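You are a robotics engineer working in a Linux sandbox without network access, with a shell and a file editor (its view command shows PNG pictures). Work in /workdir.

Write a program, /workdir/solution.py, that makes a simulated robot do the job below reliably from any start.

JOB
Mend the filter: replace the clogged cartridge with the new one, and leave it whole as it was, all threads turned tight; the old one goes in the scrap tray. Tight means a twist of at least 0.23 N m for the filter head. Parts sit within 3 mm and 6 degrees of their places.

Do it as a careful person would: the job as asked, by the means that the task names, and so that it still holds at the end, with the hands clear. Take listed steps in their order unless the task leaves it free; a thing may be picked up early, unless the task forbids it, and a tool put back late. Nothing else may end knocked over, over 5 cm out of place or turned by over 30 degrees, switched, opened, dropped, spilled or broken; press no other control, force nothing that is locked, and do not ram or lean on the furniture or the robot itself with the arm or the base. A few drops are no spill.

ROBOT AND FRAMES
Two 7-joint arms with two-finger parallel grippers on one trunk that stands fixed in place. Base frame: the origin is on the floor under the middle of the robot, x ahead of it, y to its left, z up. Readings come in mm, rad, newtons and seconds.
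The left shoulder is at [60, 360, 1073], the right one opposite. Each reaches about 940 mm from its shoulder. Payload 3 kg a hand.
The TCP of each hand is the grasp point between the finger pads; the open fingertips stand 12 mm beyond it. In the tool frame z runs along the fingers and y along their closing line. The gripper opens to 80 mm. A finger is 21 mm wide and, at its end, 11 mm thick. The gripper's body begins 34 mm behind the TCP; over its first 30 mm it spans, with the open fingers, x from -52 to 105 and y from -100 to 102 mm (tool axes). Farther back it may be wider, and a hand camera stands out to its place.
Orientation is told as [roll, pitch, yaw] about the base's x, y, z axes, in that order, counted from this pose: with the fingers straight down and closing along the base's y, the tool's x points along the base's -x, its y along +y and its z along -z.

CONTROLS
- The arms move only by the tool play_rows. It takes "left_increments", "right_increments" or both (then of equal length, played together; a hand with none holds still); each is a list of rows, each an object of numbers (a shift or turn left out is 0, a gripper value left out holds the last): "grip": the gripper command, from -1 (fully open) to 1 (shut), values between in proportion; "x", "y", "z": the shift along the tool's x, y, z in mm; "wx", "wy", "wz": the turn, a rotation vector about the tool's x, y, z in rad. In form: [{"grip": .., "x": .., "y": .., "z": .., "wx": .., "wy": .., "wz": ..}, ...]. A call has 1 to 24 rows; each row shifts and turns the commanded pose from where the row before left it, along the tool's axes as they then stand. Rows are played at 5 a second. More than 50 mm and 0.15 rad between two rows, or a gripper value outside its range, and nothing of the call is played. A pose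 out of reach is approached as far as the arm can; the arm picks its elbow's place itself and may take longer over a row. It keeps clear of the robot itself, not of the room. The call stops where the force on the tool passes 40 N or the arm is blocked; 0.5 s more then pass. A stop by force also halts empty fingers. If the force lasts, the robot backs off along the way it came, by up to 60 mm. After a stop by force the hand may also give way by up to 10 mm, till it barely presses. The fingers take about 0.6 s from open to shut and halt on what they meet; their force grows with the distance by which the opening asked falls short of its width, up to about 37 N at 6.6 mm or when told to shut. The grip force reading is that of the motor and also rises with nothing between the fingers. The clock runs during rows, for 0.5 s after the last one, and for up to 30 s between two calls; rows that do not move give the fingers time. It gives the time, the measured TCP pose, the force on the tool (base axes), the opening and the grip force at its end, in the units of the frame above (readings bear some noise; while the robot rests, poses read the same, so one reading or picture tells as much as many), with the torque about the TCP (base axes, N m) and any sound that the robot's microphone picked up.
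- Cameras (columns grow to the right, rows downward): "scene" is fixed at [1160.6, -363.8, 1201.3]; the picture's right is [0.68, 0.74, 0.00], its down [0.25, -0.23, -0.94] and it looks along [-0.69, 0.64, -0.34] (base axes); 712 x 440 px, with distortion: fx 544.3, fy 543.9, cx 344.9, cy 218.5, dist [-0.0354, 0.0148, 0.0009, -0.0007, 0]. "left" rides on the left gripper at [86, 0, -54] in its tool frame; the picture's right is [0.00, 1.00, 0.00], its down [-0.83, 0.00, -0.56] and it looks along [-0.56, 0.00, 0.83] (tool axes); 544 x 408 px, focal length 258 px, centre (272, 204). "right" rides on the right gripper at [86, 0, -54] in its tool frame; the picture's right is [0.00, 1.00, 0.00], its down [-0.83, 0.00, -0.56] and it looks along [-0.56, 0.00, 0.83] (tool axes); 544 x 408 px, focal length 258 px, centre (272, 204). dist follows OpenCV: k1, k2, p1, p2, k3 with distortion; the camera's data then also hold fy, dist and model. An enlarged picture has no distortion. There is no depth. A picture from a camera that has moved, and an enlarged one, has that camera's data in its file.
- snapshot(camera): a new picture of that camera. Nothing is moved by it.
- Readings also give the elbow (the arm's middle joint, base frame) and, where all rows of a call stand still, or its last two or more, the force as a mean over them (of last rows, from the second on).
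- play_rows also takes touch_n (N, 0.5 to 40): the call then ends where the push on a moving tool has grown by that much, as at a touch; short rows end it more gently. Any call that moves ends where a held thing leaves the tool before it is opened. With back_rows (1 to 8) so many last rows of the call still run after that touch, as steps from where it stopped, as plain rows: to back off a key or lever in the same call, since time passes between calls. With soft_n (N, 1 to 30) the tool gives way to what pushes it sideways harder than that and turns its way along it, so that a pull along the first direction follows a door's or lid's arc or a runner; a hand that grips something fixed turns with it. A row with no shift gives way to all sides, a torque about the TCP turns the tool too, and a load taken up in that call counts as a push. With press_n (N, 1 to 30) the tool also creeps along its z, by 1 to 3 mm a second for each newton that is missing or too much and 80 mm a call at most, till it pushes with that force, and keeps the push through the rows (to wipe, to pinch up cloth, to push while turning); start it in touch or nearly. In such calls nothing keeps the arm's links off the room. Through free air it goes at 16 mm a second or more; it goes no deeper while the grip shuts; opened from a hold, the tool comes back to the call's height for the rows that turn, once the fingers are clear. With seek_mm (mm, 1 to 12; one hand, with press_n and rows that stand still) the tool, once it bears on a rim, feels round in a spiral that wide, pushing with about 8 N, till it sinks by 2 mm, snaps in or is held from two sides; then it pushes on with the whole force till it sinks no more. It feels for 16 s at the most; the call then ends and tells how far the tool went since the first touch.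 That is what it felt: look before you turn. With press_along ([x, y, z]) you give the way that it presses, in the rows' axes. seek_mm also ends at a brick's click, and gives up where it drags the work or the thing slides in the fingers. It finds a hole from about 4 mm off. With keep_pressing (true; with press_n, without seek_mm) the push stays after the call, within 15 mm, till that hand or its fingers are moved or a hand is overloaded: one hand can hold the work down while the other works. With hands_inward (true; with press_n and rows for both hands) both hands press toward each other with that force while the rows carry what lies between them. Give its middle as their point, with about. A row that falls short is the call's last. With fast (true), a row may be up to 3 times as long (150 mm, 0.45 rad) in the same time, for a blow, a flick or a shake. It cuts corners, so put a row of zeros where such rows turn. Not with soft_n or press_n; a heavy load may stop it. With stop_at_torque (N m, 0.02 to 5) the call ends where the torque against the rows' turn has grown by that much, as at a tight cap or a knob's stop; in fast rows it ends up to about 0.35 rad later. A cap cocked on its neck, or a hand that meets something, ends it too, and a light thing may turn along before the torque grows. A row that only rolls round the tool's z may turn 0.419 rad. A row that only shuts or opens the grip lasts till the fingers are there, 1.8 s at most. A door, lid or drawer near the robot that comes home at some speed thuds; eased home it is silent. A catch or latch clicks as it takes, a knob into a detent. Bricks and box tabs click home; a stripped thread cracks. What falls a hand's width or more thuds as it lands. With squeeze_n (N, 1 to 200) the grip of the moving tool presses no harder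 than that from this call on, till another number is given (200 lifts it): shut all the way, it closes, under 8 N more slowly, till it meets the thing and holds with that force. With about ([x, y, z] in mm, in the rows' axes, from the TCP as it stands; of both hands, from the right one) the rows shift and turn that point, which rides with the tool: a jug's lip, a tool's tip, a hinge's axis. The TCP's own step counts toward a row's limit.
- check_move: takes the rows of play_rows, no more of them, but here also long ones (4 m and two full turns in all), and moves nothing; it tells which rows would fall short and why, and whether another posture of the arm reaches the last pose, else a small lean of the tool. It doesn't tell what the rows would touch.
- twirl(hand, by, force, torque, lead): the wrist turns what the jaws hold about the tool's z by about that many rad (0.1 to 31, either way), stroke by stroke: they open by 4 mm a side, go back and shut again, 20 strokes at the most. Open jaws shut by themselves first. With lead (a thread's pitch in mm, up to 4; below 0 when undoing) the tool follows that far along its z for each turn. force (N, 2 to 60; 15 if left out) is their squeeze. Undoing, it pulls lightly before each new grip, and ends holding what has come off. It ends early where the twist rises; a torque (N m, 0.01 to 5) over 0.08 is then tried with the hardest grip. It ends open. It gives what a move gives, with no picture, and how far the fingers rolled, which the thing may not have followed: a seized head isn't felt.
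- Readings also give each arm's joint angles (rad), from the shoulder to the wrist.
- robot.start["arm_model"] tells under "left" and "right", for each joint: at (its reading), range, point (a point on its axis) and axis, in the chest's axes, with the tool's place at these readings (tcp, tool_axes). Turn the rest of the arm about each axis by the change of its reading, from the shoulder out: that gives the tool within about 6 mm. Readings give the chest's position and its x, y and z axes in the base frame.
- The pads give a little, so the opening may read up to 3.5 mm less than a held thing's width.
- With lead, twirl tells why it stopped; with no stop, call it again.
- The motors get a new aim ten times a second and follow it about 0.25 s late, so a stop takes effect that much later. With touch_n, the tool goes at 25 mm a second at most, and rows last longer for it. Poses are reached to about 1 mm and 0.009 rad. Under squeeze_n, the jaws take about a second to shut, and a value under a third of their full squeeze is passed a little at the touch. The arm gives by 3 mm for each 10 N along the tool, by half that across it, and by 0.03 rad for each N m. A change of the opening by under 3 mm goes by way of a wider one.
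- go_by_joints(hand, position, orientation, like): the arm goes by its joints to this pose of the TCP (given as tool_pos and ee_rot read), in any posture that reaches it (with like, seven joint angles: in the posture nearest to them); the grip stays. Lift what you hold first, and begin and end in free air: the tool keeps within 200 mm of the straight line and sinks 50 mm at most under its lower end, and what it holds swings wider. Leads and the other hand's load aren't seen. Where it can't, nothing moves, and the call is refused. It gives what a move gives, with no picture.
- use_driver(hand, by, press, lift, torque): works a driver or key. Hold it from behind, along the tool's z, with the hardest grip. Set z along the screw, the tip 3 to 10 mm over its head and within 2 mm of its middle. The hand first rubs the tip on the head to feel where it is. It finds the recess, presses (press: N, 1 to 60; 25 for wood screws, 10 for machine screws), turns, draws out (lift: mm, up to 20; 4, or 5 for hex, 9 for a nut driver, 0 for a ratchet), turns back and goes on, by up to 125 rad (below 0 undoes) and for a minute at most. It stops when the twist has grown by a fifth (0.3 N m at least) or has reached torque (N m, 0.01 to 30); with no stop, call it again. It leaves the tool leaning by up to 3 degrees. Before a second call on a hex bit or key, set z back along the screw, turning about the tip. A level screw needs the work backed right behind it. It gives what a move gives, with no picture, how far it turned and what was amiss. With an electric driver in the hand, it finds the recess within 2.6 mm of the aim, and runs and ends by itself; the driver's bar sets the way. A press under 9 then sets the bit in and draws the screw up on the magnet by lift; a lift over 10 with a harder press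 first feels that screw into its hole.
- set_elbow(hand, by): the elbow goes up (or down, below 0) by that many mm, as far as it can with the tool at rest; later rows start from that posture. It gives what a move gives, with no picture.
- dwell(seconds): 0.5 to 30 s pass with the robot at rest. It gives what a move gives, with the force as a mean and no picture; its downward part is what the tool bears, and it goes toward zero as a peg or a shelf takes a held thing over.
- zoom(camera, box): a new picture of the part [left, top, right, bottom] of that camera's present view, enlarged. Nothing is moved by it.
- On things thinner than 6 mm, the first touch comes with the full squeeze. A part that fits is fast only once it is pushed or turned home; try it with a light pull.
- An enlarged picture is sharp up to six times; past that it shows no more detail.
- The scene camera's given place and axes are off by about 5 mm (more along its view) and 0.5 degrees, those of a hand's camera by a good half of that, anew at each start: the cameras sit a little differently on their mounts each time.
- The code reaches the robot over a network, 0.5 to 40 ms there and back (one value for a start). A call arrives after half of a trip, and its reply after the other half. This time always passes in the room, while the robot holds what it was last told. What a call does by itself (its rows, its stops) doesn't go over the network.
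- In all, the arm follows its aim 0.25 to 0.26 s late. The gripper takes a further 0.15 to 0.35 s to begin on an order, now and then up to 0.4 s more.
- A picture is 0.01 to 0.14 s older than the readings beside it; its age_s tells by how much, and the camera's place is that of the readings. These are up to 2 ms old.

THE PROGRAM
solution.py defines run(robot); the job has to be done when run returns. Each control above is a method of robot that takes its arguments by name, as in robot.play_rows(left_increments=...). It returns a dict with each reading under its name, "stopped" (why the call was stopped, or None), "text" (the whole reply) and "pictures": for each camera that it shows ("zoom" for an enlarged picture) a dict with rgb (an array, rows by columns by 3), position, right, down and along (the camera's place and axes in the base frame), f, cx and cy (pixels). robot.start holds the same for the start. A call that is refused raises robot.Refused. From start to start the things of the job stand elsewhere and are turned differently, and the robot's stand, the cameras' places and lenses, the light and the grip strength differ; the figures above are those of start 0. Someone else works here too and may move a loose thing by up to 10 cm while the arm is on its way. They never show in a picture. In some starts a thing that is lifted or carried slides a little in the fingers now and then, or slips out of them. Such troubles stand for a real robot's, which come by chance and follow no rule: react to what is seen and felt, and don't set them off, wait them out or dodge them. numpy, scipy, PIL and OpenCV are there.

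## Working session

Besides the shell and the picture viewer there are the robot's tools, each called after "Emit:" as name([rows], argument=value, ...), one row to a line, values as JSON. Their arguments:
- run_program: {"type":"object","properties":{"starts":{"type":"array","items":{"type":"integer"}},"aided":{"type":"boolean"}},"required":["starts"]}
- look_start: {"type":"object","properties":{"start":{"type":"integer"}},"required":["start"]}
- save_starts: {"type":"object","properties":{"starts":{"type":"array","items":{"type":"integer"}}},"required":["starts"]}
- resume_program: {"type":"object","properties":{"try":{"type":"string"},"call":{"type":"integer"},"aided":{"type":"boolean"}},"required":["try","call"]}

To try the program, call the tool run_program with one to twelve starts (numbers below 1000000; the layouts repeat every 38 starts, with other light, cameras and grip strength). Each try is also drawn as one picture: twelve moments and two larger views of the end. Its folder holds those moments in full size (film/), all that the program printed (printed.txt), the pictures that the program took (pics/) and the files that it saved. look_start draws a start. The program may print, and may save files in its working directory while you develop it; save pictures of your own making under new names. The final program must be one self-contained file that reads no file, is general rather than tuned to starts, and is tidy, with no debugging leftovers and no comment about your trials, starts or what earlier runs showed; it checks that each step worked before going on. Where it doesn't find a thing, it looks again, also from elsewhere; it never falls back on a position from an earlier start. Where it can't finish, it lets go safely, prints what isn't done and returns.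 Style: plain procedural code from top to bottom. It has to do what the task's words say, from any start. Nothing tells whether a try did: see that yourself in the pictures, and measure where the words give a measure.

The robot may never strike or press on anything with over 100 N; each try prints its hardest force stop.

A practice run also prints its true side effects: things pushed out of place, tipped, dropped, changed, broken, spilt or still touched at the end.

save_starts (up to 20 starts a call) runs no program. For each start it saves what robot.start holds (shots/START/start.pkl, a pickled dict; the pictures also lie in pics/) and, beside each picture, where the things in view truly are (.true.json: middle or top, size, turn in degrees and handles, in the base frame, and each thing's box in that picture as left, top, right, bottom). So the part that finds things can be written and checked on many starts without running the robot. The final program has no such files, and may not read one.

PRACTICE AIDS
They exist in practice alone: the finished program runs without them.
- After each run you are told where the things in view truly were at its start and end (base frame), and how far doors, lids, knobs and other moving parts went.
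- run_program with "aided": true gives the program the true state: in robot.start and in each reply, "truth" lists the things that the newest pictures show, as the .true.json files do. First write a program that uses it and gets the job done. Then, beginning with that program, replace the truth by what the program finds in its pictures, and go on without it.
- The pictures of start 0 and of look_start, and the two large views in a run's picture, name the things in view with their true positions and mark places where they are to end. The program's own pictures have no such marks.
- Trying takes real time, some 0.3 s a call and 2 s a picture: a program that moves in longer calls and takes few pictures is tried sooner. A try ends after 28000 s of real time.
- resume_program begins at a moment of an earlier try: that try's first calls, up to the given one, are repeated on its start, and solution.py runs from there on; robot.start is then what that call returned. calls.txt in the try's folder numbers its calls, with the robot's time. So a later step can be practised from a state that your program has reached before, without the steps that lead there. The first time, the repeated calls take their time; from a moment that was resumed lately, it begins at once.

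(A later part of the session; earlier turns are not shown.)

```bash
cd /workdir && cat mk.sh && wc -l src/*.py && cat src/work.py
```

```text
#!/bin/bash
cd /workdir
cat src/head.py src/parts.py src/vis.py src/motion.py src/find.py src/plan.py src/work.py > final.py
if [ "$1" = final ]; then cp final.py solution.py; else cat final.py src/dev.py $1 > solution.py; fi
python3 -c "import solution" && wc -l final.py
  213 src/a_main.py
   79 src/a_motion.py
  117 src/dev.py
    2 src/edges.py
  230 src/find.py
   88 src/head.py
  137 src/motion.py
   67 src/parts.py
  310 src/plan.py
  128 src/vis.py
  456 src/work.py
 1827 total


# ---------------------------------------------------------------- taking and putting

def note_hold(st, parts):
    """Remember how these parts sit in the hand."""
    p, R = pose(st, st["out"])
    st["held"] = {name: (R.T @ (q - p), R.T @ Q) for name, (q, Q) in parts.items()}
    st["things"].update(parts)


def seize(st, name, p, R, opening, width):
    """Come down on the part with the tool at this pose, and shut the fingers on it."""
    hand = st["out"]
    if pose(st, hand)[0][2] > p[2] + 40:
        jaws(st, hand, opening)
        move(st, hand, p + 40 * UP, R, 15)
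        if move(st, hand, p + 10 * UP, R, 5, touch_n=6):
            raise Trouble(f"the hand met something over the {TITLES[name]}")
    settle(st, hand, p + 10 * UP, R)
    # Astride the pipe, the fingertips find the top of the head.
    astride = opening == 40 and standing(st, name)
    touched = move(st, hand, p - 9 * astride * UP, R, 2, touch_n=4)
    if touched != astride and abs(pose(st, hand)[0][2] - p[2]) > 3:
        raise Trouble(f"the {TITLES[name]} isn't felt where it was seen")
    jaws(st, hand, 0)
    if abs(st["now"][hand + "_opening"] - width) > 4:
        raise Trouble(f"the fingers missed the {TITLES[name]}")
    (here, axes), (q, Q) = pose(st, hand), st["things"][name]
    shift = axes[:, 1] * ((here - q) @ axes[:, 1]) + astride * (here[2] - p[2]) * UP
    if name in ("filter", "head") or not standing(st, name):
        Q = upright(wrap(heading(axes) - azimuth(Q[:, 0 if standing(st, name) else 2]), np.pi / 2)) @ Q
    parts = {other: (st["things"][other][0] + shift, st["things"][other][1]) for other in contents(st, name)}
    st.update(opening=opening, width=width)
    note_hold(st, {name: (q + shift, Q), **parts})


def release(st, by):
    st["held"] = {}
    jaws(st, st["out"], st["opening"])
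    p, R = pose(st, st["out"])
    back = UP - R[:, 2]
    move(st, st["out"], p + by * back / back[2], R, 15)


def hover(st, name, q, Q):
    """Look at the part from above the place where it is to be taken. True if it hadn't moved."""
    p, R = st["things"][name]
    fly(st, st["out"], at(p + q - 30 * Q[:, 2], max(st["counter"] + 130, (p + q)[2] + 68)), Q)
    view = picture(st, st["out"])
    if not locate(st, [view], name):
        st["missed"].append(p)
        raise Trouble(f"the {TITLES[name]} isn't where it was")
    before = obstacles(st, [name])
    notice_moves(st, [view, picture(st, "scene")], [other for other in in_sight(st) if other != name])
    return (apart(st["things"][name][0], p) < 10 and abs(st["things"][name][0][2] - p[2]) < 12
            and np.trace(R.T @ st["things"][name][1]) > 2.9 and np.array_equal(before, obstacles(st, [name])))


def seen_in_hand(st, view, name):
    """The held part's pose in the tool's frame as this view shows it, and whether it shows it well."""
    (p, R), look = pose(st, st["out"]), "pipe" if name in ("filter", "head") else name
    q, Q, share = fit(st, [view], look, *st["things"][name], [3, 3, 4, 0.1, 0.1, 0.05])
    return R.T @ (q - p), R.T @ Q, share > 0.45


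def follow_slide(st, name, before, after):
    """Allow for how far the part has slid in the fingers between two looks. True if it has."""
    q, Q = st["held"][name]
    spin = after[1] @ before[1].T
    slid = after[0] + spin @ (q - before[0]), spin @ Q
    by = np.linalg.norm(placed(BALLS[name], *slid) - placed(BALLS[name], q, Q), axis=1).max()
    if not (before[2] and after[2] and by > 2.5):
        return False
    st["held"][name] = slid
    st["things"].update(in_hand(st))
    return True


def carry(st, p, R):
    hand = st["out"]
    poses = [pose(st, hand)]
    for number, (q, Q) in enumerate(route(st, p, R)):
        poses += path(st, hand, poses[-1], [q], Q, 15 if number else 10)[1:]
        if number == 0:
            poses += poses[-1:]
    play(st, hand, rows_along(poses) + STILL)


def put(st, name, where, base):
    """Carry the held part to one of the goals that where gives, and set it down there by touch."""
    hand, goals = st["out"], where(st, name)
    before = seen_in_hand(st, picture(st, hand), name)
    for arrived in range(5):
        cost, p, R = best_goal(st, hand, pose(st, hand), st["things"][name], st["opening"], goals,
                               obstacles(st, [*st["held"], *base]))
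        if cost == np.inf:
            raise Trouble(f"the {TITLES[name]} can't be put down from this hold")
        if arrived and apart(p, pose(st, hand)[0]) < 12 and np.trace(R.T @ pose(st, hand)[1]) > 2.95:
            break
        carry(st, p, R)
        view = picture(st, hand)
        after = seen_in_hand(st, view, name)
        if follow_slide(st, name, before, after):
            before = after
        if base:
            follow_base(st, view, base[0])
            goals = where(st, name)
    else:
        raise Trouble(f"the place for the {TITLES[name]} keeps changing")
    height = pose(st, hand)[0][2]
    nudges = [np.zeros(3)] + [3 * level(k * np.pi / 3) for k in range(6) if "bowl" in base]
    for nudge in nudges:
        settle(st, hand, at(p + nudge, height), R)
        if not move(st, hand, p + nudge - 10 * UP, R, 3, touch_n=4):
            raise Trouble(f"nothing bears the {TITLES[name]}")
        if pose(st, hand)[0][2] < p[2] + 13:
            break
        height = pose(st, hand)[0][2] + 6
        rise(st, hand, 6)
    else:
        raise Trouble(f"something is in the way of the {TITLES[name]}")
    release(st, 65)
    jaws(st, hand, 80)
    view = picture(st, hand)
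    if not locate(st, [view], name):
        raise Trouble(f"the {TITLES[name]} isn't where it was put")
    if name in ("old", "new") and "bowl" in base:
        follow_base(st, view, "bowl")


def follow_base(st, view, base):
    """Look again at the bowl or the tray; what stands in the bowl goes with it."""
    inside, before = set(contents(st, base)) - set(st["held"]), st["things"][base][0]
    if not locate(st, [view], base) and not sighting(st, [picture(st, "scene")], base, 0):
        raise Trouble(f"the {TITLES[base]} isn't where it was")
    if apart(st["things"][base][0], before) > 8:
        for name in inside:
            st["things"][name] = at(st["things"][base][0], st["things"][name][0][2]), st["things"][name][1]


def plan_shift(st, name, where, base):
    """The part to move next, the way to take it, where to put it and what lies under it there.

    That is this part to its goal if it can be done, else to a halt, else a neighbour out of its way.
    """
    things = st["things"]
    moves = [(name, where, list(base))] if standing(st, name) or where is in_the_tray else []
    moves += [(name, out_of_the_way, [])] * (where is not out_of_the_way or not moves)
    moves += [(name, laid_ready, [])] * (not standing(st, name))
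    distance = {other: apart(things[other][0], things[name][0]) for other in in_sight(st)
                if other != "tray" and other not in contents(st, "bowl") and standing(st, other)}
    moves += [(other, out_of_the_way, []) for other in sorted(distance, key=distance.get) if 15 < distance[other] < 180]
    for part, goal, under in moves:
        way = choose_way(st, part, goal(st, part), under)
        if way:
            return part, way, goal, under
    raise Trouble(f"there is no way to take the {TITLES[name]}")


def shift(st, name, where, base=()):
    """Take a part and put it at one of the goals that where gives, or do what brings that nearer."""
    for _ in range(4):
        part, (q, Q, opening, width), goal, under = plan_shift(st, name, where, base)
        planned = st["things"][part][1]
        if hover(st, part, q, Q):
            p, R = st["things"][part]
            if part == "filter" and not st["home"]:
                st["home"] = p, R
            spin = upright(Rotation.from_matrix(R @ planned.T).as_rotvec()[2])
            st["balked"].append((p + spin @ q, spin @ Q))
            seize(st, part, *st["balked"][-1], opening, width)
            st.update(balked=[], missed=[])
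            return put(st, part, goal, under)
    raise Trouble(f"the {TITLES[name]} keeps moving")


# ---------------------------------------------------------------- the thread

def take_pipe(st, name, middle, yaw):
    """Take the head by its pipe, right over the bowl's middle, with the tool at this yaw."""
    seize(st, name, at(middle, st["things"][name][0][2] + 2.3), attitude(yaw), 40, 24)


def clamp(st, name):
    """One hand holds the bowl from the front, the other the head's pipe from above."""
    things, counter = st["things"], st["counter"]
    p, R = things[name]
    turner = turners(st, p)[0][1]
    holder = OTHER[turner]
    park(st)
    swing_to(st, holder, [410, 80 * SIDE[holder], counter + 120], HOLD, ELBOW_IN)
    st.update(holder=holder, out=turner)
    over = at(p - 60 * level(azimuth(p - shoulder(st, turner))), counter + 290)
    swing_to(st, turner, over, attitude(easy_yaw(st, turner, p)), ELBOW_OUT)
    move(st, holder, at(p - [100, 0, 0], counter + 70), HOLD)
    yaw = easy_yaw(st, turner, p) + wrap(azimuth(R[:, 0]) - easy_yaw(st, turner, p), np.pi)
    if not hover(st, name, np.zeros(3), attitude(yaw)):
        raise Trouble("something was moved")
    p = things[name][0]
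    grasp = np.array([min(p[0] - 3, st["edge"] + 48), p[1], counter + 44])
    settle(st, holder, grasp - [57, 0, 0], HOLD, 30)
    if move(st, holder, grasp, HOLD, 5, touch_n=8):
        raise Trouble("the holding hand met something")
    settle(st, holder, grasp, HOLD)
    jaws(st, holder, 0)
    if abs(st["now"][holder + "_opening"] - 55) > 3 or not locate(st, [picture(st, turner)], name):
        raise Trouble("the holding hand missed the bowl")
    p, R = things[name]
    middle = np.array([p[0], pose(st, holder)[0][1], counter + STANDS["bowl"]])
    take_pipe(st, name, middle, yaw + wrap(azimuth(R[:, 0]) - yaw, np.pi))
    if name == "filter":
        p, R = things.pop("filter")
        things.update(head=(p, R), bowl=(p, R), old=(at(middle, counter + BOWL_FLOOR + STANDS["old"]), R))
        st.update(home=st["home"] or (p, R), held={"head": st["held"]["filter"]})
    things["bowl"] = middle, things["bowl"][1]


def unclamp(st):
    """The holding hand opens and draws back from the counter."""
    holder = st["holder"]
    jaws(st, holder, 80)
    p, R = pose(st, holder)
    if p[0] > st["edge"] - 30:
        move(st, holder, at([st["edge"] - 30, p[1]], p[2]), R, 15)
        move(st, holder, at([st["edge"] - 55, p[1]], st["counter"] + 74), R)
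    move(st, holder, np.array([410, 80 * SIDE[holder], st["counter"] + 120]), HOLD)


def regrip(st):
    """Take the pipe anew, half a turn of the wrist toward the middle of its range."""
    release(st, 32)
    twist(st, -np.pi * np.sign(wrist(st)), 0.4)
    yaw, pipe = heading(pose(st, st["out"])[1]), azimuth(st["things"]["head"][1][:, 0])
    take_pipe(st, "head", st["things"]["bowl"][0], yaw + wrap(pipe - yaw, np.pi))


def twist(st, angle, step, pitch=0, **options):
    """Roll the tool, the undoing way for an angle above 0."""
    count = int(abs(angle) / step) + 1
    row = {"wz": float(-angle / count), "z": float(-angle / count * pitch / 2 / np.pi)}
    return play(st, st["out"], [row] * count + STILL, **options)


def wrist(st):
    return wrist_turn(st, st["out"], *pose(st, st["out"]))


def torque(st):
    """The twist between the two hands."""
    return (st["now"][st["out"] + "_moment"][2] - st["now"][st["holder"] + "_moment"][2]) / 2


def head_turned(st):
    """How far the head stands turned against the bowl from how it was."""
    return wrap(azimuth(st["things"]["head"][1][:, 0]) - azimuth(st["things"]["bowl"][1][:, 0]))


def thread_left(st):
    """How far the head is over its tight place."""
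    return st["things"]["head"][0][2] - st["counter"] - STANDS["filter"]


def undo_thread(st):
    """Turn the head back, stroke by stroke, until it follows a light pull."""
    hand = st["out"]
    for _ in range(13):
        if thread_left(st) > THREAD_DEPTH - 2:
            p, R = pose(st, hand)
            if not move(st, hand, p + 15 * UP, R, 1.5, touch_n=7):
                return
            move(st, hand, p, R, 3)
        if wrist(st) > 0.7:
            regrip(st)
        twist(st, np.pi / 2 - wrist(st), 0.14, THREAD_PITCH)
    raise Trouble("the head doesn't come off")


def set_head_straight(st):
    """Turn the lifted head to stand on the bowl as it did, and lower it."""
    twist(st, wrap(wrist(st) - THREAD_SHORTFALL - head_turned(st)) - wrist(st), 0.14)
    p, R = pose(st, st["out"])
    move(st, st["out"], p - 25 * UP, R, 2, touch_n=4)


def nip_up(st):
    """Turn on in small steps for as long as the thread resists. True once it is tight.

    A tight head is turned a little further if that brings it to stand as it did.
    """
    torques = [0]
    while len(torques) < 5 or max(torques[-4:]) > 0.07 and len(torques) < 30:
        twist(st, -0.025, 0.02)
        torques.append(torque(st))
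        if np.mean(torques[-2:]) > (TIGHTEST if head_turned(st) > 0 else TIGHT):
            return True
    return False


def tighten_thread(st):
    """Seat the head and turn it down until it is tight. True if it went all the way."""
    play(st, st["out"], STILL, press_n=6, seek_mm=5)
    for _ in range(22):
        if wrist(st) < -1.3:
            regrip(st)
        stopped = twist(st, max(-1.6, -1.6 - wrist(st)), 0.075, press_n=4, stop_at_torque=0.17)
        if (stopped or torque(st) > 0.1) and nip_up(st):
            return thread_left(st) < 3.5
    raise Trouble("the head doesn't get tight")


def unscrew(st, name):
    clamp(st, name)
    undo_thread(st)
    unclamp(st)
    put(st, "head", out_of_the_way, [])


def screw_on(st):
    clamp(st, "head")
    for attempt in range(3):
        if attempt or abs(head_turned(st) + THREAD_SHORTFALL) > 0.11:
            undo_thread(st)
            set_head_straight(st)
        if tighten_thread(st) and (abs(head_turned(st)) < 0.09 or attempt):
            break
    else:
        raise Trouble("the head binds before it is down")
    release(st, 65)
    jaws(st, st["out"], 80)
    things = st["things"]
    things["filter"] = at(things.pop("bowl")[0], st["counter"] + STANDS["filter"]), things.pop("head")[1]
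    del things["new"]
    unclamp(st)


# ---------------------------------------------------------------- the job

def at_home(st):
    (p, R), (_, q, Q) = st["things"]["filter"], back_home(st, "filter")[0]
    return apart(p, q) < 2 + st["homings"] and np.trace(R.T @ Q) > 1 + 2 * np.cos(0.05 + 0.02 * st["homings"])


def advance(st):
    """Do the next step of the job. False when none is left."""
    things = st["things"]
    whole, mended = "filter" in things, "new" not in things
    fallen = [name for name in things if name != "old" and not standing(st, name)]
    if fallen:
        shift(st, fallen[0], out_of_the_way)
    elif whole and not mended:
        if not turners(st, things["filter"][0]):
            shift(st, "filter", at_the_edge)
        elif len(st["calibrated"]) < 2:
            calibrate(st, OTHER[st["calibrated"][0]])
        else:
            unscrew(st, "filter")
    elif capped(st):
        if not turners(st, things["head"][0]):
            shift(st, "head", out_of_the_way)
        elif "new" in contents(st, "bowl"):
            screw_on(st)
        else:
            unscrew(st, "head")
    elif "old" in things and not binned(st):
        shift(st, "old", in_the_tray, ["tray"])
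    elif not whole:
        if not turners(st, things["bowl"][0]):
            shift(st, "bowl", at_the_edge)
        elif "new" not in contents(st, "bowl"):
            shift(st, "new", in_the_bowl, ["bowl"])
        else:
            shift(st, "head", on_the_bowl, ["bowl", "new"])
    elif not at_home(st):
        st["homings"] += 1
        shift(st, "filter", back_home)
    else:
        return False
    return True


def let_go(st):
    """Put down whatever is held, and take the hands off everything."""
    hand = st["out"]
    if st["held"] and not st["holder"]:
        try:
            put(st, next(iter(st["held"])), out_of_the_way, [])
        except (Trouble, st["robot"].Refused):
            if st["held"]:
                p, R = pose(st, hand)
                move(st, hand, at(p, st["counter"] + 12), R, 3, touch_n=4)
    elif st["held"]:
        p, R = pose(st, hand)
        move(st, hand, at(p, st["counter"] + 12), R, 3, touch_n=4)
    st["held"] = {}
    if hand:
        jaws(st, hand, st["now"][hand + "_opening"] + 18)
        rise(st, hand, max(0, st["counter"] + TRAVEL_HEIGHT - pose(st, hand)[0][2]))
        jaws(st, hand, 80)
    if st["holder"]:
        unclamp(st)


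def look_over(st):
    """Find every part anew. If the clogged cartridge is gone, the filter can still be mended."""
    for name in sorted(st["things"], key=lambda name: name != "head"):
        try:
            if name in in_sight(st):
                find(st, name)
        except Lost:
            if name != "old":
                raise
            del st["things"]["old"]


def left_undone(st):
    things = st["things"]
    if st["bare"] is None or "filter" in things and "new" in things:
        return ["the cartridge is not replaced"]
    checks = {"the clogged cartridge is not in the scrap tray": binned(st),
              "the filter is not screwed shut on the new cartridge": "filter" in things,
              "the filter is not back in its place": "filter" in things and at_home(st)}
    return [text for text, done in checks.items() if not done]


def run(robot):
    st = dict(robot=robot, now=robot.start, mount={camera: np.zeros(6) for camera in ("scene", *SIDE)}, calibrated=[],
              counter=None, edge=None, ends=None, bare=None, views=[], things={}, home=None, homings=0,
              out=None, holder=None, held={}, opening=80, width=0, balked=[], missed=[])
    troubles = 0
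    for _ in range(60):
        try:
            if troubles:
                let_go(st)
            if st["bare"] is None:
                survey(st)
            elif troubles:
                look_over(st)
            if not advance(st):
                look_over(st)
                if not advance(st):
                    break
            troubles = 0
        except (Trouble, robot.Refused) as trouble:
            print("Trouble:", trouble)
            troubles += 1
            if troubles > 7:
                break
    for text in left_undone(st):
        print("Not done:", text)
    try:
        if troubles:
            let_go(st)
        park(st)
    except (Trouble, robot.Refused) as trouble:
        print("The hands are not parked:", trouble)
```

```bash
cd /workdir && cat src/head.py src/parts.py src/vis.py src/motion.py
```

```text
"""Replace the clogged cartridge of a shower filter.

The filter is carried to the counter's edge, where one hand can hold the bowl from the front while
the other turns the head from above. Lengths are in mm and angles in rad, in the base frame.
"""
from itertools import product

import cv2
import numpy as np
from scipy.ndimage import binary_erosion, map_coordinates, maximum_filter1d
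from scipy.optimize import least_squares
from scipy.spatial.distance import cdist
from scipy.spatial.transform import Rotation


class Trouble(Exception):
    """A step did not go as it should."""


class Lost(Trouble):
    """A part is nowhere to be seen."""


# ---------------------------------------------------------------- geometry

UP = np.array([0.0, 0.0, 1.0])
FINGERS_DOWN = np.diag([-1.0, 1.0, -1.0])


def wrap(angle, period=2 * np.pi):
    return (angle + period / 2) % period - period / 2


def turn(vector):
    return Rotation.from_rotvec(vector).as_matrix()


def at(place, z):
    return np.array([place[0], place[1], z], float)


def level(angle):
    return np.array([np.cos(angle), np.sin(angle), 0.0])


def azimuth(vector):
    return np.arctan2(vector[1], vector[0])


def apart(a, b):
    return np.linalg.norm((a - b)[..., :2], axis=-1)


def tilt(R):
    return np.arccos(np.clip(R[2, 2], -1, 1))


def upright(yaw):
    return turn(yaw * UP)


def lying(yaw, roll=0.0, tipped=np.pi / 2):
    """Axes tipped over toward yaw, with x level but for the roll."""
    return upright(yaw) @ turn([0, tipped, 0]) @ upright(np.pi / 2 + roll)


def righted(R, left):
    """Tipped axes raised by the shortest way until this much tilt is left."""
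    return turn((left - tilt(R)) * level(azimuth(R[:, 2]) + np.pi / 2)) @ R


def attitude(yaw, lean=0.0):
    """The tool pointing down, leaning toward yaw, with its camera on the side away from yaw."""
    return upright(yaw) @ turn([0, -lean, 0]) @ FINGERS_DOWN


def heading(R):
    return np.arctan2(-R[0, 1], R[1, 1])


def rings(steps, count=40):
    """Points round the z axis for each (z, radius)."""
    return np.array([radius * level(a) + z * UP for z, radius in steps for a in np.arange(count) * 2 * np.pi / count])


def block(x, y, z, step):
    axes = [np.linspace(low, high, int(np.ceil((high - low) / step)) + 1) for low, high in (x, y, z)]
    return np.stack(np.meshgrid(*axes), -1).reshape(-1, 3)


# ---------------------------------------------------------------- the parts

# A part's pose is its middle and its axes: z up when it stands, x along the pipe or the tray.
# The middle of the head, and of the whole filter, is that of the cross pipe.
TITLES = {"filter": "filter", "head": "filter head", "bowl": "bowl", "old": "clogged cartridge",
          "new": "new cartridge", "tray": "scrap tray"}
STANDS = {"filter": 121, "head": 56, "bowl": 39, "old": 50, "new": 50, "tray": 12.5}
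BOWL_FLOOR = 5
TRAY_FLOOR = 4
THREAD_PITCH = 3
THREAD_DEPTH = 8
THREAD_SHORTFALL = 0.06
TIGHT, TIGHTEST = 0.35, 0.46

# The room that a part takes, as balls (x, y, z, radius).
CARTRIDGE = [(0, 0, z, 21) for z in (-29, 0, 29)]
HEAD = [(0, 0, -27, 29), (-22, 0, 0, 12), (0, 0, 0, 12), (22, 0, 0, 12)]
TRAY = ([(x, y, 8.5, 4) for x in np.linspace(-67, 67, 12) for y in np.linspace(-47, 47, 9) if abs(x) > 66 or abs(y) > 46]
        + [(x, 0, -48, 40) for x in (-25, 25)])
BALLS = {"filter": HEAD + [(0, 0, -60, 28), (0, 0, -93, 28)], "head": HEAD,
         "bowl": [(0, 0, -11, 28), (0, 0, 11, 28)], "old": CARTRIDGE, "new": CARTRIDGE, "tray": TRAY}

# How the parts look: a hue, a convex shape with a stretch (axis, from, to) that lacks the hue,
# and the middles of the patches of that hue with their radius.
BRASS, OLIVE, GREEN = (36, 51), (47, 66), (125, 165)
LOOKS = {
    "pipe": dict(hue=BRASS, shape=rings([(-34, 10.5), (34, 10.5)])[:, ::-1], bare=(0, -25, 25),
                 patches=[(-29, 0, 0), (29, 0, 0)], radius=9),
    "pipe end": dict(hue=BRASS, shape=rings([(26, 10.5), (34, 10.5)])[:, ::-1], bare=(0, 0, 0),
                     patches=[(32, 0, 0)], radius=11),
    "bowl": dict(hue=(190, 210), shape=rings([(-39, 25), (-35, 27.5), (25, 27.7), (39, 25.7)]), bare=(2, -8, 22),
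                 patches=[(0, 0, -25), (0, 0, 30)], radius=27),
    "new": dict(hue=GREEN, shape=rings([(-50, 21), (50, 21)]), bare=(2, -44, 44),
                patches=[(0, 0, -47), (0, 0, 47)], radius=18),
    "old": dict(hue=(21, 66), shape=rings([(-50, 20.8), (50, 20.8)]), bare=(2, 0, 0),
                patches=[(0, 0, -30), (0, 0, 0), (0, 0, 30)], radius=24),
    "new cap": dict(hue=GREEN, shape=rings([(43, 21), (50, 21)]), bare=(2, 0, 0), patches=[(0, 0, 47)], radius=20),
    "old cap": dict(hue=OLIVE, shape=rings([(44, 20.8), (50, 20.8)]), bare=(2, 0, 0), patches=[(0, 0, 47)], radius=20),
    "tray": dict(hue=(-5, 20), bare=(2, 0, 0), patches=[(-22, 0, 0), (22, 0, 0)], radius=42,
                 shape=np.vstack([rings([(-12, 6), (12.5, 8)]) + [x, y, 0] for x in (-62, 62) for y in (-42, 42)])),
}

# The ways a part may rest: its look, its height over what it stands on, its attitudes, how far the
# height and the tilt may differ from these, and the share of the outline that makes it certain.
HALF_TURN = np.arange(12) * np.pi / 12
ANY_YAW = [upright(yaw) for yaw in HALF_TURN]
ON_ITS_SIDE = [lying(yaw) for yaw in HALF_TURN]
EITHER_WAY = [lying(yaw + flip) for yaw in HALF_TURN for flip in (0, np.pi)]
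ROLLED = [lying(yaw, roll) for yaw in HALF_TURN for roll in (0, -0.55, 0.55)]
ON_A_PIPE_END = ("pipe end", 34, [lying(0, np.pi / 2)], 1, 0.02, 0.7)
RESTS = {
    "filter": [("pipe", 121, ANY_YAW, 0.1, 0.005, 0.58), ("pipe", 29, ROLLED, 2, 0.15, 0.55), ON_A_PIPE_END],
    "head": [("pipe", 56, ANY_YAW, 0.1, 0.005, 0.58), ("pipe", 129, ANY_YAW, 2, 0.02, 0.58),
             ("pipe", 12, [lying(yaw, 0, 2.29) for yaw in HALF_TURN], 1, 0.02, 0.55), ON_A_PIPE_END],
    "bowl": [("bowl", 39, [upright(0)], 0.1, 0.002, 0.42), ("bowl", 28, EITHER_WAY, 2, 0.1, 0.55)],
    "old": [("old cap", 50, [upright(0)], 0.1, 0.002, 0.68), ("old", 21, ON_ITS_SIDE, 0.2, 0.01, 0.65),
            ("old", 29, ON_ITS_SIDE, 4, 0.15, 0.73)],
    "new": [("new cap", 50, [upright(0)], 0.1, 0.002, 0.68), ("new", 21, ON_ITS_SIDE, 0.2, 0.01, 0.55),
            ("new", 29, ON_ITS_SIDE, 4, 0.15, 0.63)],
    "tray": [("tray", 12.5, ANY_YAW, 0.1, 0.002, 0.55)],
}

# How a fallen part is taken: the places along its axis, the opening to come with and its width there.
FALLEN = {"filter": ((-62, -35, -85), 80, 56), "head": ((-38, -30), 80, 58), "bowl": ((20, 0, -20), 80, 55),
          "old": ((0, 20, 39), 56, 41.5), "new": ((0, 20, 39), 56, 41.5)}


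# ---------------------------------------------------------------- seeing

def prepare(picture, name):
    """A picture with its colours balanced against the pale counter."""
    rgb = cv2.GaussianBlur(picture["rgb"].astype(np.float32), (0, 0), 0.6)
    focal, centre = picture["f"], np.array([picture["cx"], picture["cy"]])
    if "dist" in picture:
        lens = np.array([[focal, 0, centre[0]], [0, focal, centre[1]], [0, 0, 1]])
        rgb = cv2.undistort(rgb, lens, np.array(picture["dist"], float))
    darkest = rgb.min(2)
    pale = (darkest >= np.percentile(darkest, 60)) & (rgb.max(2) < 252)
    white = np.median(rgb[pale], 0) if pale.any() else np.float32(255)
    return dict(name=name, hsv=cv2.cvtColor(rgb / white, cv2.COLOR_RGB2HSV), focal=focal, centre=centre - 0.5,
                place=np.array(picture["position"], float),
                axes=np.column_stack([picture[k] for k in ("right", "down", "along")]))


def project(view, points, mount):
    """Pixels of the points, and pixels to the mm there. mount corrects the camera's place and axes."""
    local = ((points - view["place"]) @ view["axes"] - mount[:3]) @ turn(mount[3:])
    scale = view["focal"] / np.maximum(local[..., 2], 1)
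    return view["centre"] + local[..., :2] * scale[..., None], scale


def in_frame(view, pixels):
    return ((pixels > 1) & (pixels < np.array(view["hsv"].shape[1::-1]) - 2)).all(-1)


def colour_mask(view, look):
    hue, saturation, value = cv2.split(view["hsv"])
    low, high = LOOKS[look]["hue"]
    mask = ((hue - low) % 360 < high - low) & (saturation > 0.33) & (value > 0.08)
    return mask.astype(np.float32)


def patchiness(view, sums, points, radius, mount):
    """How much more of the colour lies at each point than around it."""
    pixels, scale = project(view, points, mount)
    limit = np.array(sums.shape[::-1]) - 1

    def box(half):
        half = np.maximum(half * scale, 1)[:, None]
        (x0, y0), (x1, y1) = (np.clip(np.rint(pixels + 0.5 + s * half), 0, limit).astype(int).T for s in (-1, 1))
        return sums[y1, x1] - sums[y0, x1] - sums[y1, x0] + sums[y0, x0], (x1 - x0) * (y1 - y0) + 1.0

    (core, core_area), (near, near_area), (far, far_area) = (box(k * radius) for k in (0.7, 1.1, 1.7))
    return np.maximum(core / core_area - (far - near) / (far_area - near_area + 1), 0) * in_frame(view, pixels)


def guesses(st, views, look, heights, attitudes, middle, span):
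    """The likeliest few poses within span of middle, each with its score."""
    radius = LOOKS[look]["radius"]
    grid = block(*[(m - span, m + span) for m in middle[:2]], (0, 0), radius / 2.5)
    sums = [cv2.integral(colour_mask(view, look)) for view in views]
    found = []
    for z in heights:
        for R in attitudes:
            score = sum(np.sqrt(patchiness(view, s, grid + z * UP + R @ patch, radius, st["mount"][view["name"]]))
                        for view, s in zip(views, sums) for patch in LOOKS[look]["patches"])
            for _ in range(3):
                best = score.argmax()
                found.append((score[best] / len(LOOKS[look]["patches"]), grid[best] + z * UP, R))
                score[apart(grid, grid[best]) < 3 * radius] = 0
    return sorted((guess for guess in found if guess[0] > 0.2), key=lambda guess: -guess[0])[:6]


def trace(view, mask, look, p, R, mount, reach):
    """Points of the shape's outline, each with the nearest edge of the colour across the outline."""
    shape = LOOKS[look]["shape"]
    pixels, _ = project(view, p + shape @ R.T, mount)
    first = cv2.convexHull(pixels.astype(np.float32), returnPoints=False)[:, 0]
    second = np.roll(first, -1)
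    sides = pixels[second] - pixels[first]
    ends = np.cumsum(np.r_[0, np.linalg.norm(sides, axis=1)])
    index, share = np.divmod(np.interp((np.arange(160) + 0.5) * ends[-1] / 160, ends, np.arange(len(ends))), 1)
    index = index.astype(int)
    points = shape[first[index]] * (1 - share[:, None]) + shape[second[index]] * share[:, None]
    outward = sides[index][:, ::-1] * [1, -1] / np.diff(ends)[index, None]
    axis, low, high = LOOKS[look]["bare"]
    coloured = (points[:, axis] <= low) | (points[:, axis] >= high)
    points, outward = points[coloured], outward[coloured]
    pixels, scale = project(view, p + points @ R.T, mount)
    offsets = np.linspace(-1, 1, 33) * np.maximum(reach * scale, 2.0)[:, None]
    probes = pixels[:, None] + offsets[..., None] * outward[:, None]
    inside = map_coordinates(mask, [probes[..., 1], probes[..., 0]], order=1, mode="nearest") - 0.5
    falls = (inside[:, :-1] > 0) & (inside[:, 1:] <= 0)
    rows, nearest = np.arange(len(points)), np.where(falls, abs(offsets[:, :-1]), np.inf).argmin(1)
    seen = falls[rows, nearest] & in_frame(view, pixels)
    before, after = inside[rows, nearest], inside[rows, nearest + 1]
    part = (before / np.maximum(before - after, 1e-6))[:, None]
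    edges = probes[rows, nearest] * (1 - part) + probes[rows, nearest + 1] * part
    return points[seen], outward[seen], edges[seen], seen.mean() if len(seen) else 0.0


def fit(st, views, look, p, R, slack, calibrate=False):
    """Lay the shape's outline on the pictures. slack says how far the pose may be off (mm and rad).

    Returns the pose and the share of the outline that was found. With calibrate, the views are all
    from one camera, whose mount is corrected along with the pose.
    """
    masks = [cv2.GaussianBlur(colour_mask(view, look), (0, 0), 0.8) for view in views]
    slack = np.r_[slack, [2.5, 2.5, 5, 0.006, 0.006, 0.006] if calibrate else []]
    x = np.zeros(len(slack))

    def unpack(x):
        change = x * slack
        mounts = [change[6:] if calibrate else st["mount"][view["name"]] for view in views]
        return p + change[:3], turn(change[3:6]) @ R, mounts

    def misfit(x, traces, reach):
        q, Q, mounts = unpack(x)
        terms = [x]
        for view, mount, (points, outward, edges, _) in zip(views, mounts, traces):
            pixels, scale = project(view, q + points @ Q.T, mount)
            error = ((pixels - edges) * outward).sum(1) / np.maximum(scale, 1)
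            terms.append(np.arctan(error * 3 / reach) * reach / 3)
        return np.concatenate(terms)

    for reach in np.geomspace(6 + LOOKS[look]["radius"] / 2, 1.2, 7):
        q, Q, mounts = unpack(x)
        traces = [trace(view, mask, look, q, Q, mount, reach) for view, mask, mount in zip(views, masks, mounts)]
        x = least_squares(misfit, x, args=(traces, reach), max_nfev=6).x
    q, Q, mounts = unpack(x)
    if calibrate:
        st["mount"][views[0]["name"]] = mounts[0]
    return q, Q, np.mean([t[3] for t in traces])


# ---------------------------------------------------------------- moving

SIDE = {"left": 1, "right": -1}
OTHER = {"left": "right", "right": "left"}
REACH = 706
WRIST_RANGE = 2.5
TRAVEL_HEIGHT = 195
STILL = [{}] * 2

# Postures, as joint angles of either arm: at rest, holding from the front and turning from above.
ELBOW_UP = [0, -0.7, 0, 2.55, 0, 1.3, 0]
ELBOW_IN = [1.5, 0.2, -0.45, 2.72, -2.03, 1.23, -3.31]
ELBOW_OUT = [-0.15, 0.5, 0.85, 1.9, -0.45, 1.05, -0.5]


def pose(st, hand):
    angles = Rotation.from_euler("xyz", st["now"][hand + "_ee_rot"])
    return np.array(st["now"][hand + "_tool_pos"], float), angles.as_matrix() @ FINGERS_DOWN


def shoulder(st, hand):
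    start = st["robot"].start
    return np.add(start["arm_model"][hand]["point"][0], start["chest position"])


def easy_yaw(st, hand, p):
    """The yaw at p that leaves the last joint in the middle of its range."""
    return azimuth(p - shoulder(st, hand)) - 0.78 * SIDE[hand]


def wrist_turn(st, hand, p, R):
    return wrap(heading(R) - easy_yaw(st, hand, p))


def stretch(st, hand, p, R):
    """How far the arm must reach from its shoulder to its wrist."""
    line = p - 207 * R[:, 2] - shoulder(st, hand)
    along = line @ R[:, 2]
    return np.hypot(along, np.linalg.norm(line - along * R[:, 2]) - 88)


def path(st, hand, start, corners, R, step, angle=0.14):
    """Poses from start by the corners, turning to R the way that the wrist allows."""
    corners = np.array([start[0], *corners])
    lengths = np.cumsum(np.r_[0, np.linalg.norm(np.diff(corners, axis=0), axis=1) + 1e-6])
    swing = (wrap(easy_yaw(st, hand, corners[-1]) - easy_yaw(st, hand, corners[0]))
             + wrist_turn(st, hand, corners[-1], R) - wrist_turn(st, hand, *start))
    rest = Rotation.from_matrix(start[1].T @ upright(-swing) @ R).as_rotvec()
    count = int(max(lengths[-1] / step, (abs(swing) + np.linalg.norm(rest)) / angle)) + 1
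    return [(np.array([np.interp(share * lengths[-1], lengths, axis) for axis in corners.T]),
             upright(share * swing) @ start[1] @ turn(share * rest)) for share in np.linspace(0, 1, count + 1)]


def rows_along(poses):
    steps = [(*R.T @ (q - p), *Rotation.from_matrix(R.T @ Q).as_rotvec()) for (p, R), (q, Q) in zip(poses, poses[1:])]
    return [dict(zip(("x", "y", "z", "wx", "wy", "wz"), map(float, step))) for step in steps]


def in_hand(st):
    """The poses of the parts that are held."""
    p, R = pose(st, st["out"])
    return {name: (p + R @ q, R @ Q) for name, (q, Q) in st["held"].items()}


def play(st, hand, rows, **options):
    """Play the rows. True if the touch or the twist that the options ask for ended them."""
    for first in range(0, len(rows), 24):
        st["now"] = st["robot"].play_rows(**{hand + "_increments": rows[first:first + 24]}, **options)
        if st["held"]:
            st["things"].update(in_hand(st))
            if st["now"][st["out"] + "_opening"] < st["width"] - 8 or "left the tool" in (st["now"]["stopped"] or ""):
                st["held"] = {}
                raise Trouble("a part slipped out of the fingers")
        if st["now"]["stopped"] and not options:
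            raise Trouble(st["now"]["stopped"])
        if st["now"]["stopped"]:
            return True
    return False


def move(st, hand, p, R, step=40, **options):
    return play(st, hand, rows_along(path(st, hand, pose(st, hand), [p], R, step)) + STILL, **options)


def settle(st, hand, p, R, step=15):
    """Move until the tool is right at the pose."""
    for _ in range(4):
        move(st, hand, p, R, step)
        if np.linalg.norm(pose(st, hand)[0] - p) < 0.7:
            return
    if np.linalg.norm(pose(st, hand)[0] - p) > 3:
        raise Trouble("the hand doesn't get where it should be")


def rise(st, hand, by, step=15):
    p, R = pose(st, hand)
    move(st, hand, p + by * UP, R, step)


def jaws(st, hand, opening):
    play(st, hand, [{"grip": float(np.clip(1 - opening / 40, -1, 1))}])


def fly(st, hand, p, R):
    """Take the empty hand to this pose, high over everything."""
    here, axes = pose(st, hand)
    high = st["counter"] + TRAVEL_HEIGHT
    if here[2] < high - 15:
        move(st, hand, at(here, high), axes)
    move(st, hand, at(p, max(high, p[2])), R)
    if p[2] < high - 1 and move(st, hand, p, R, 5, touch_n=8):
        raise Trouble("the hand met something on its way down")


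def swing_to(st, hand, p, R, posture):
    """Take the empty hand to this pose by the joints, in the posture nearest to the one given."""
    angles = Rotation.from_matrix(R @ FINGERS_DOWN).as_euler("xyz")
    st["now"] = st["robot"].go_by_joints(hand=hand, position=list(map(float, p)), orientation=angles.tolist(), like=posture)


def park(st):
    """Bring both hands clear of the counter."""
    if st["out"]:
        fly(st, st["out"], np.array([400, 360 * SIDE[st["out"]], st["counter"] + 340]), attitude(0))
        st["out"] = None
    if st["holder"]:
        swing_to(st, st["holder"], [400, 360 * SIDE[st["holder"]], st["counter"] + 340], attitude(0), ELBOW_UP)
        st["holder"] = None


def use(st, hand):
    """Leave the counter to this hand alone."""
    if st["holder"] or st["out"] != hand:
        park(st)
    st["out"] = hand
```

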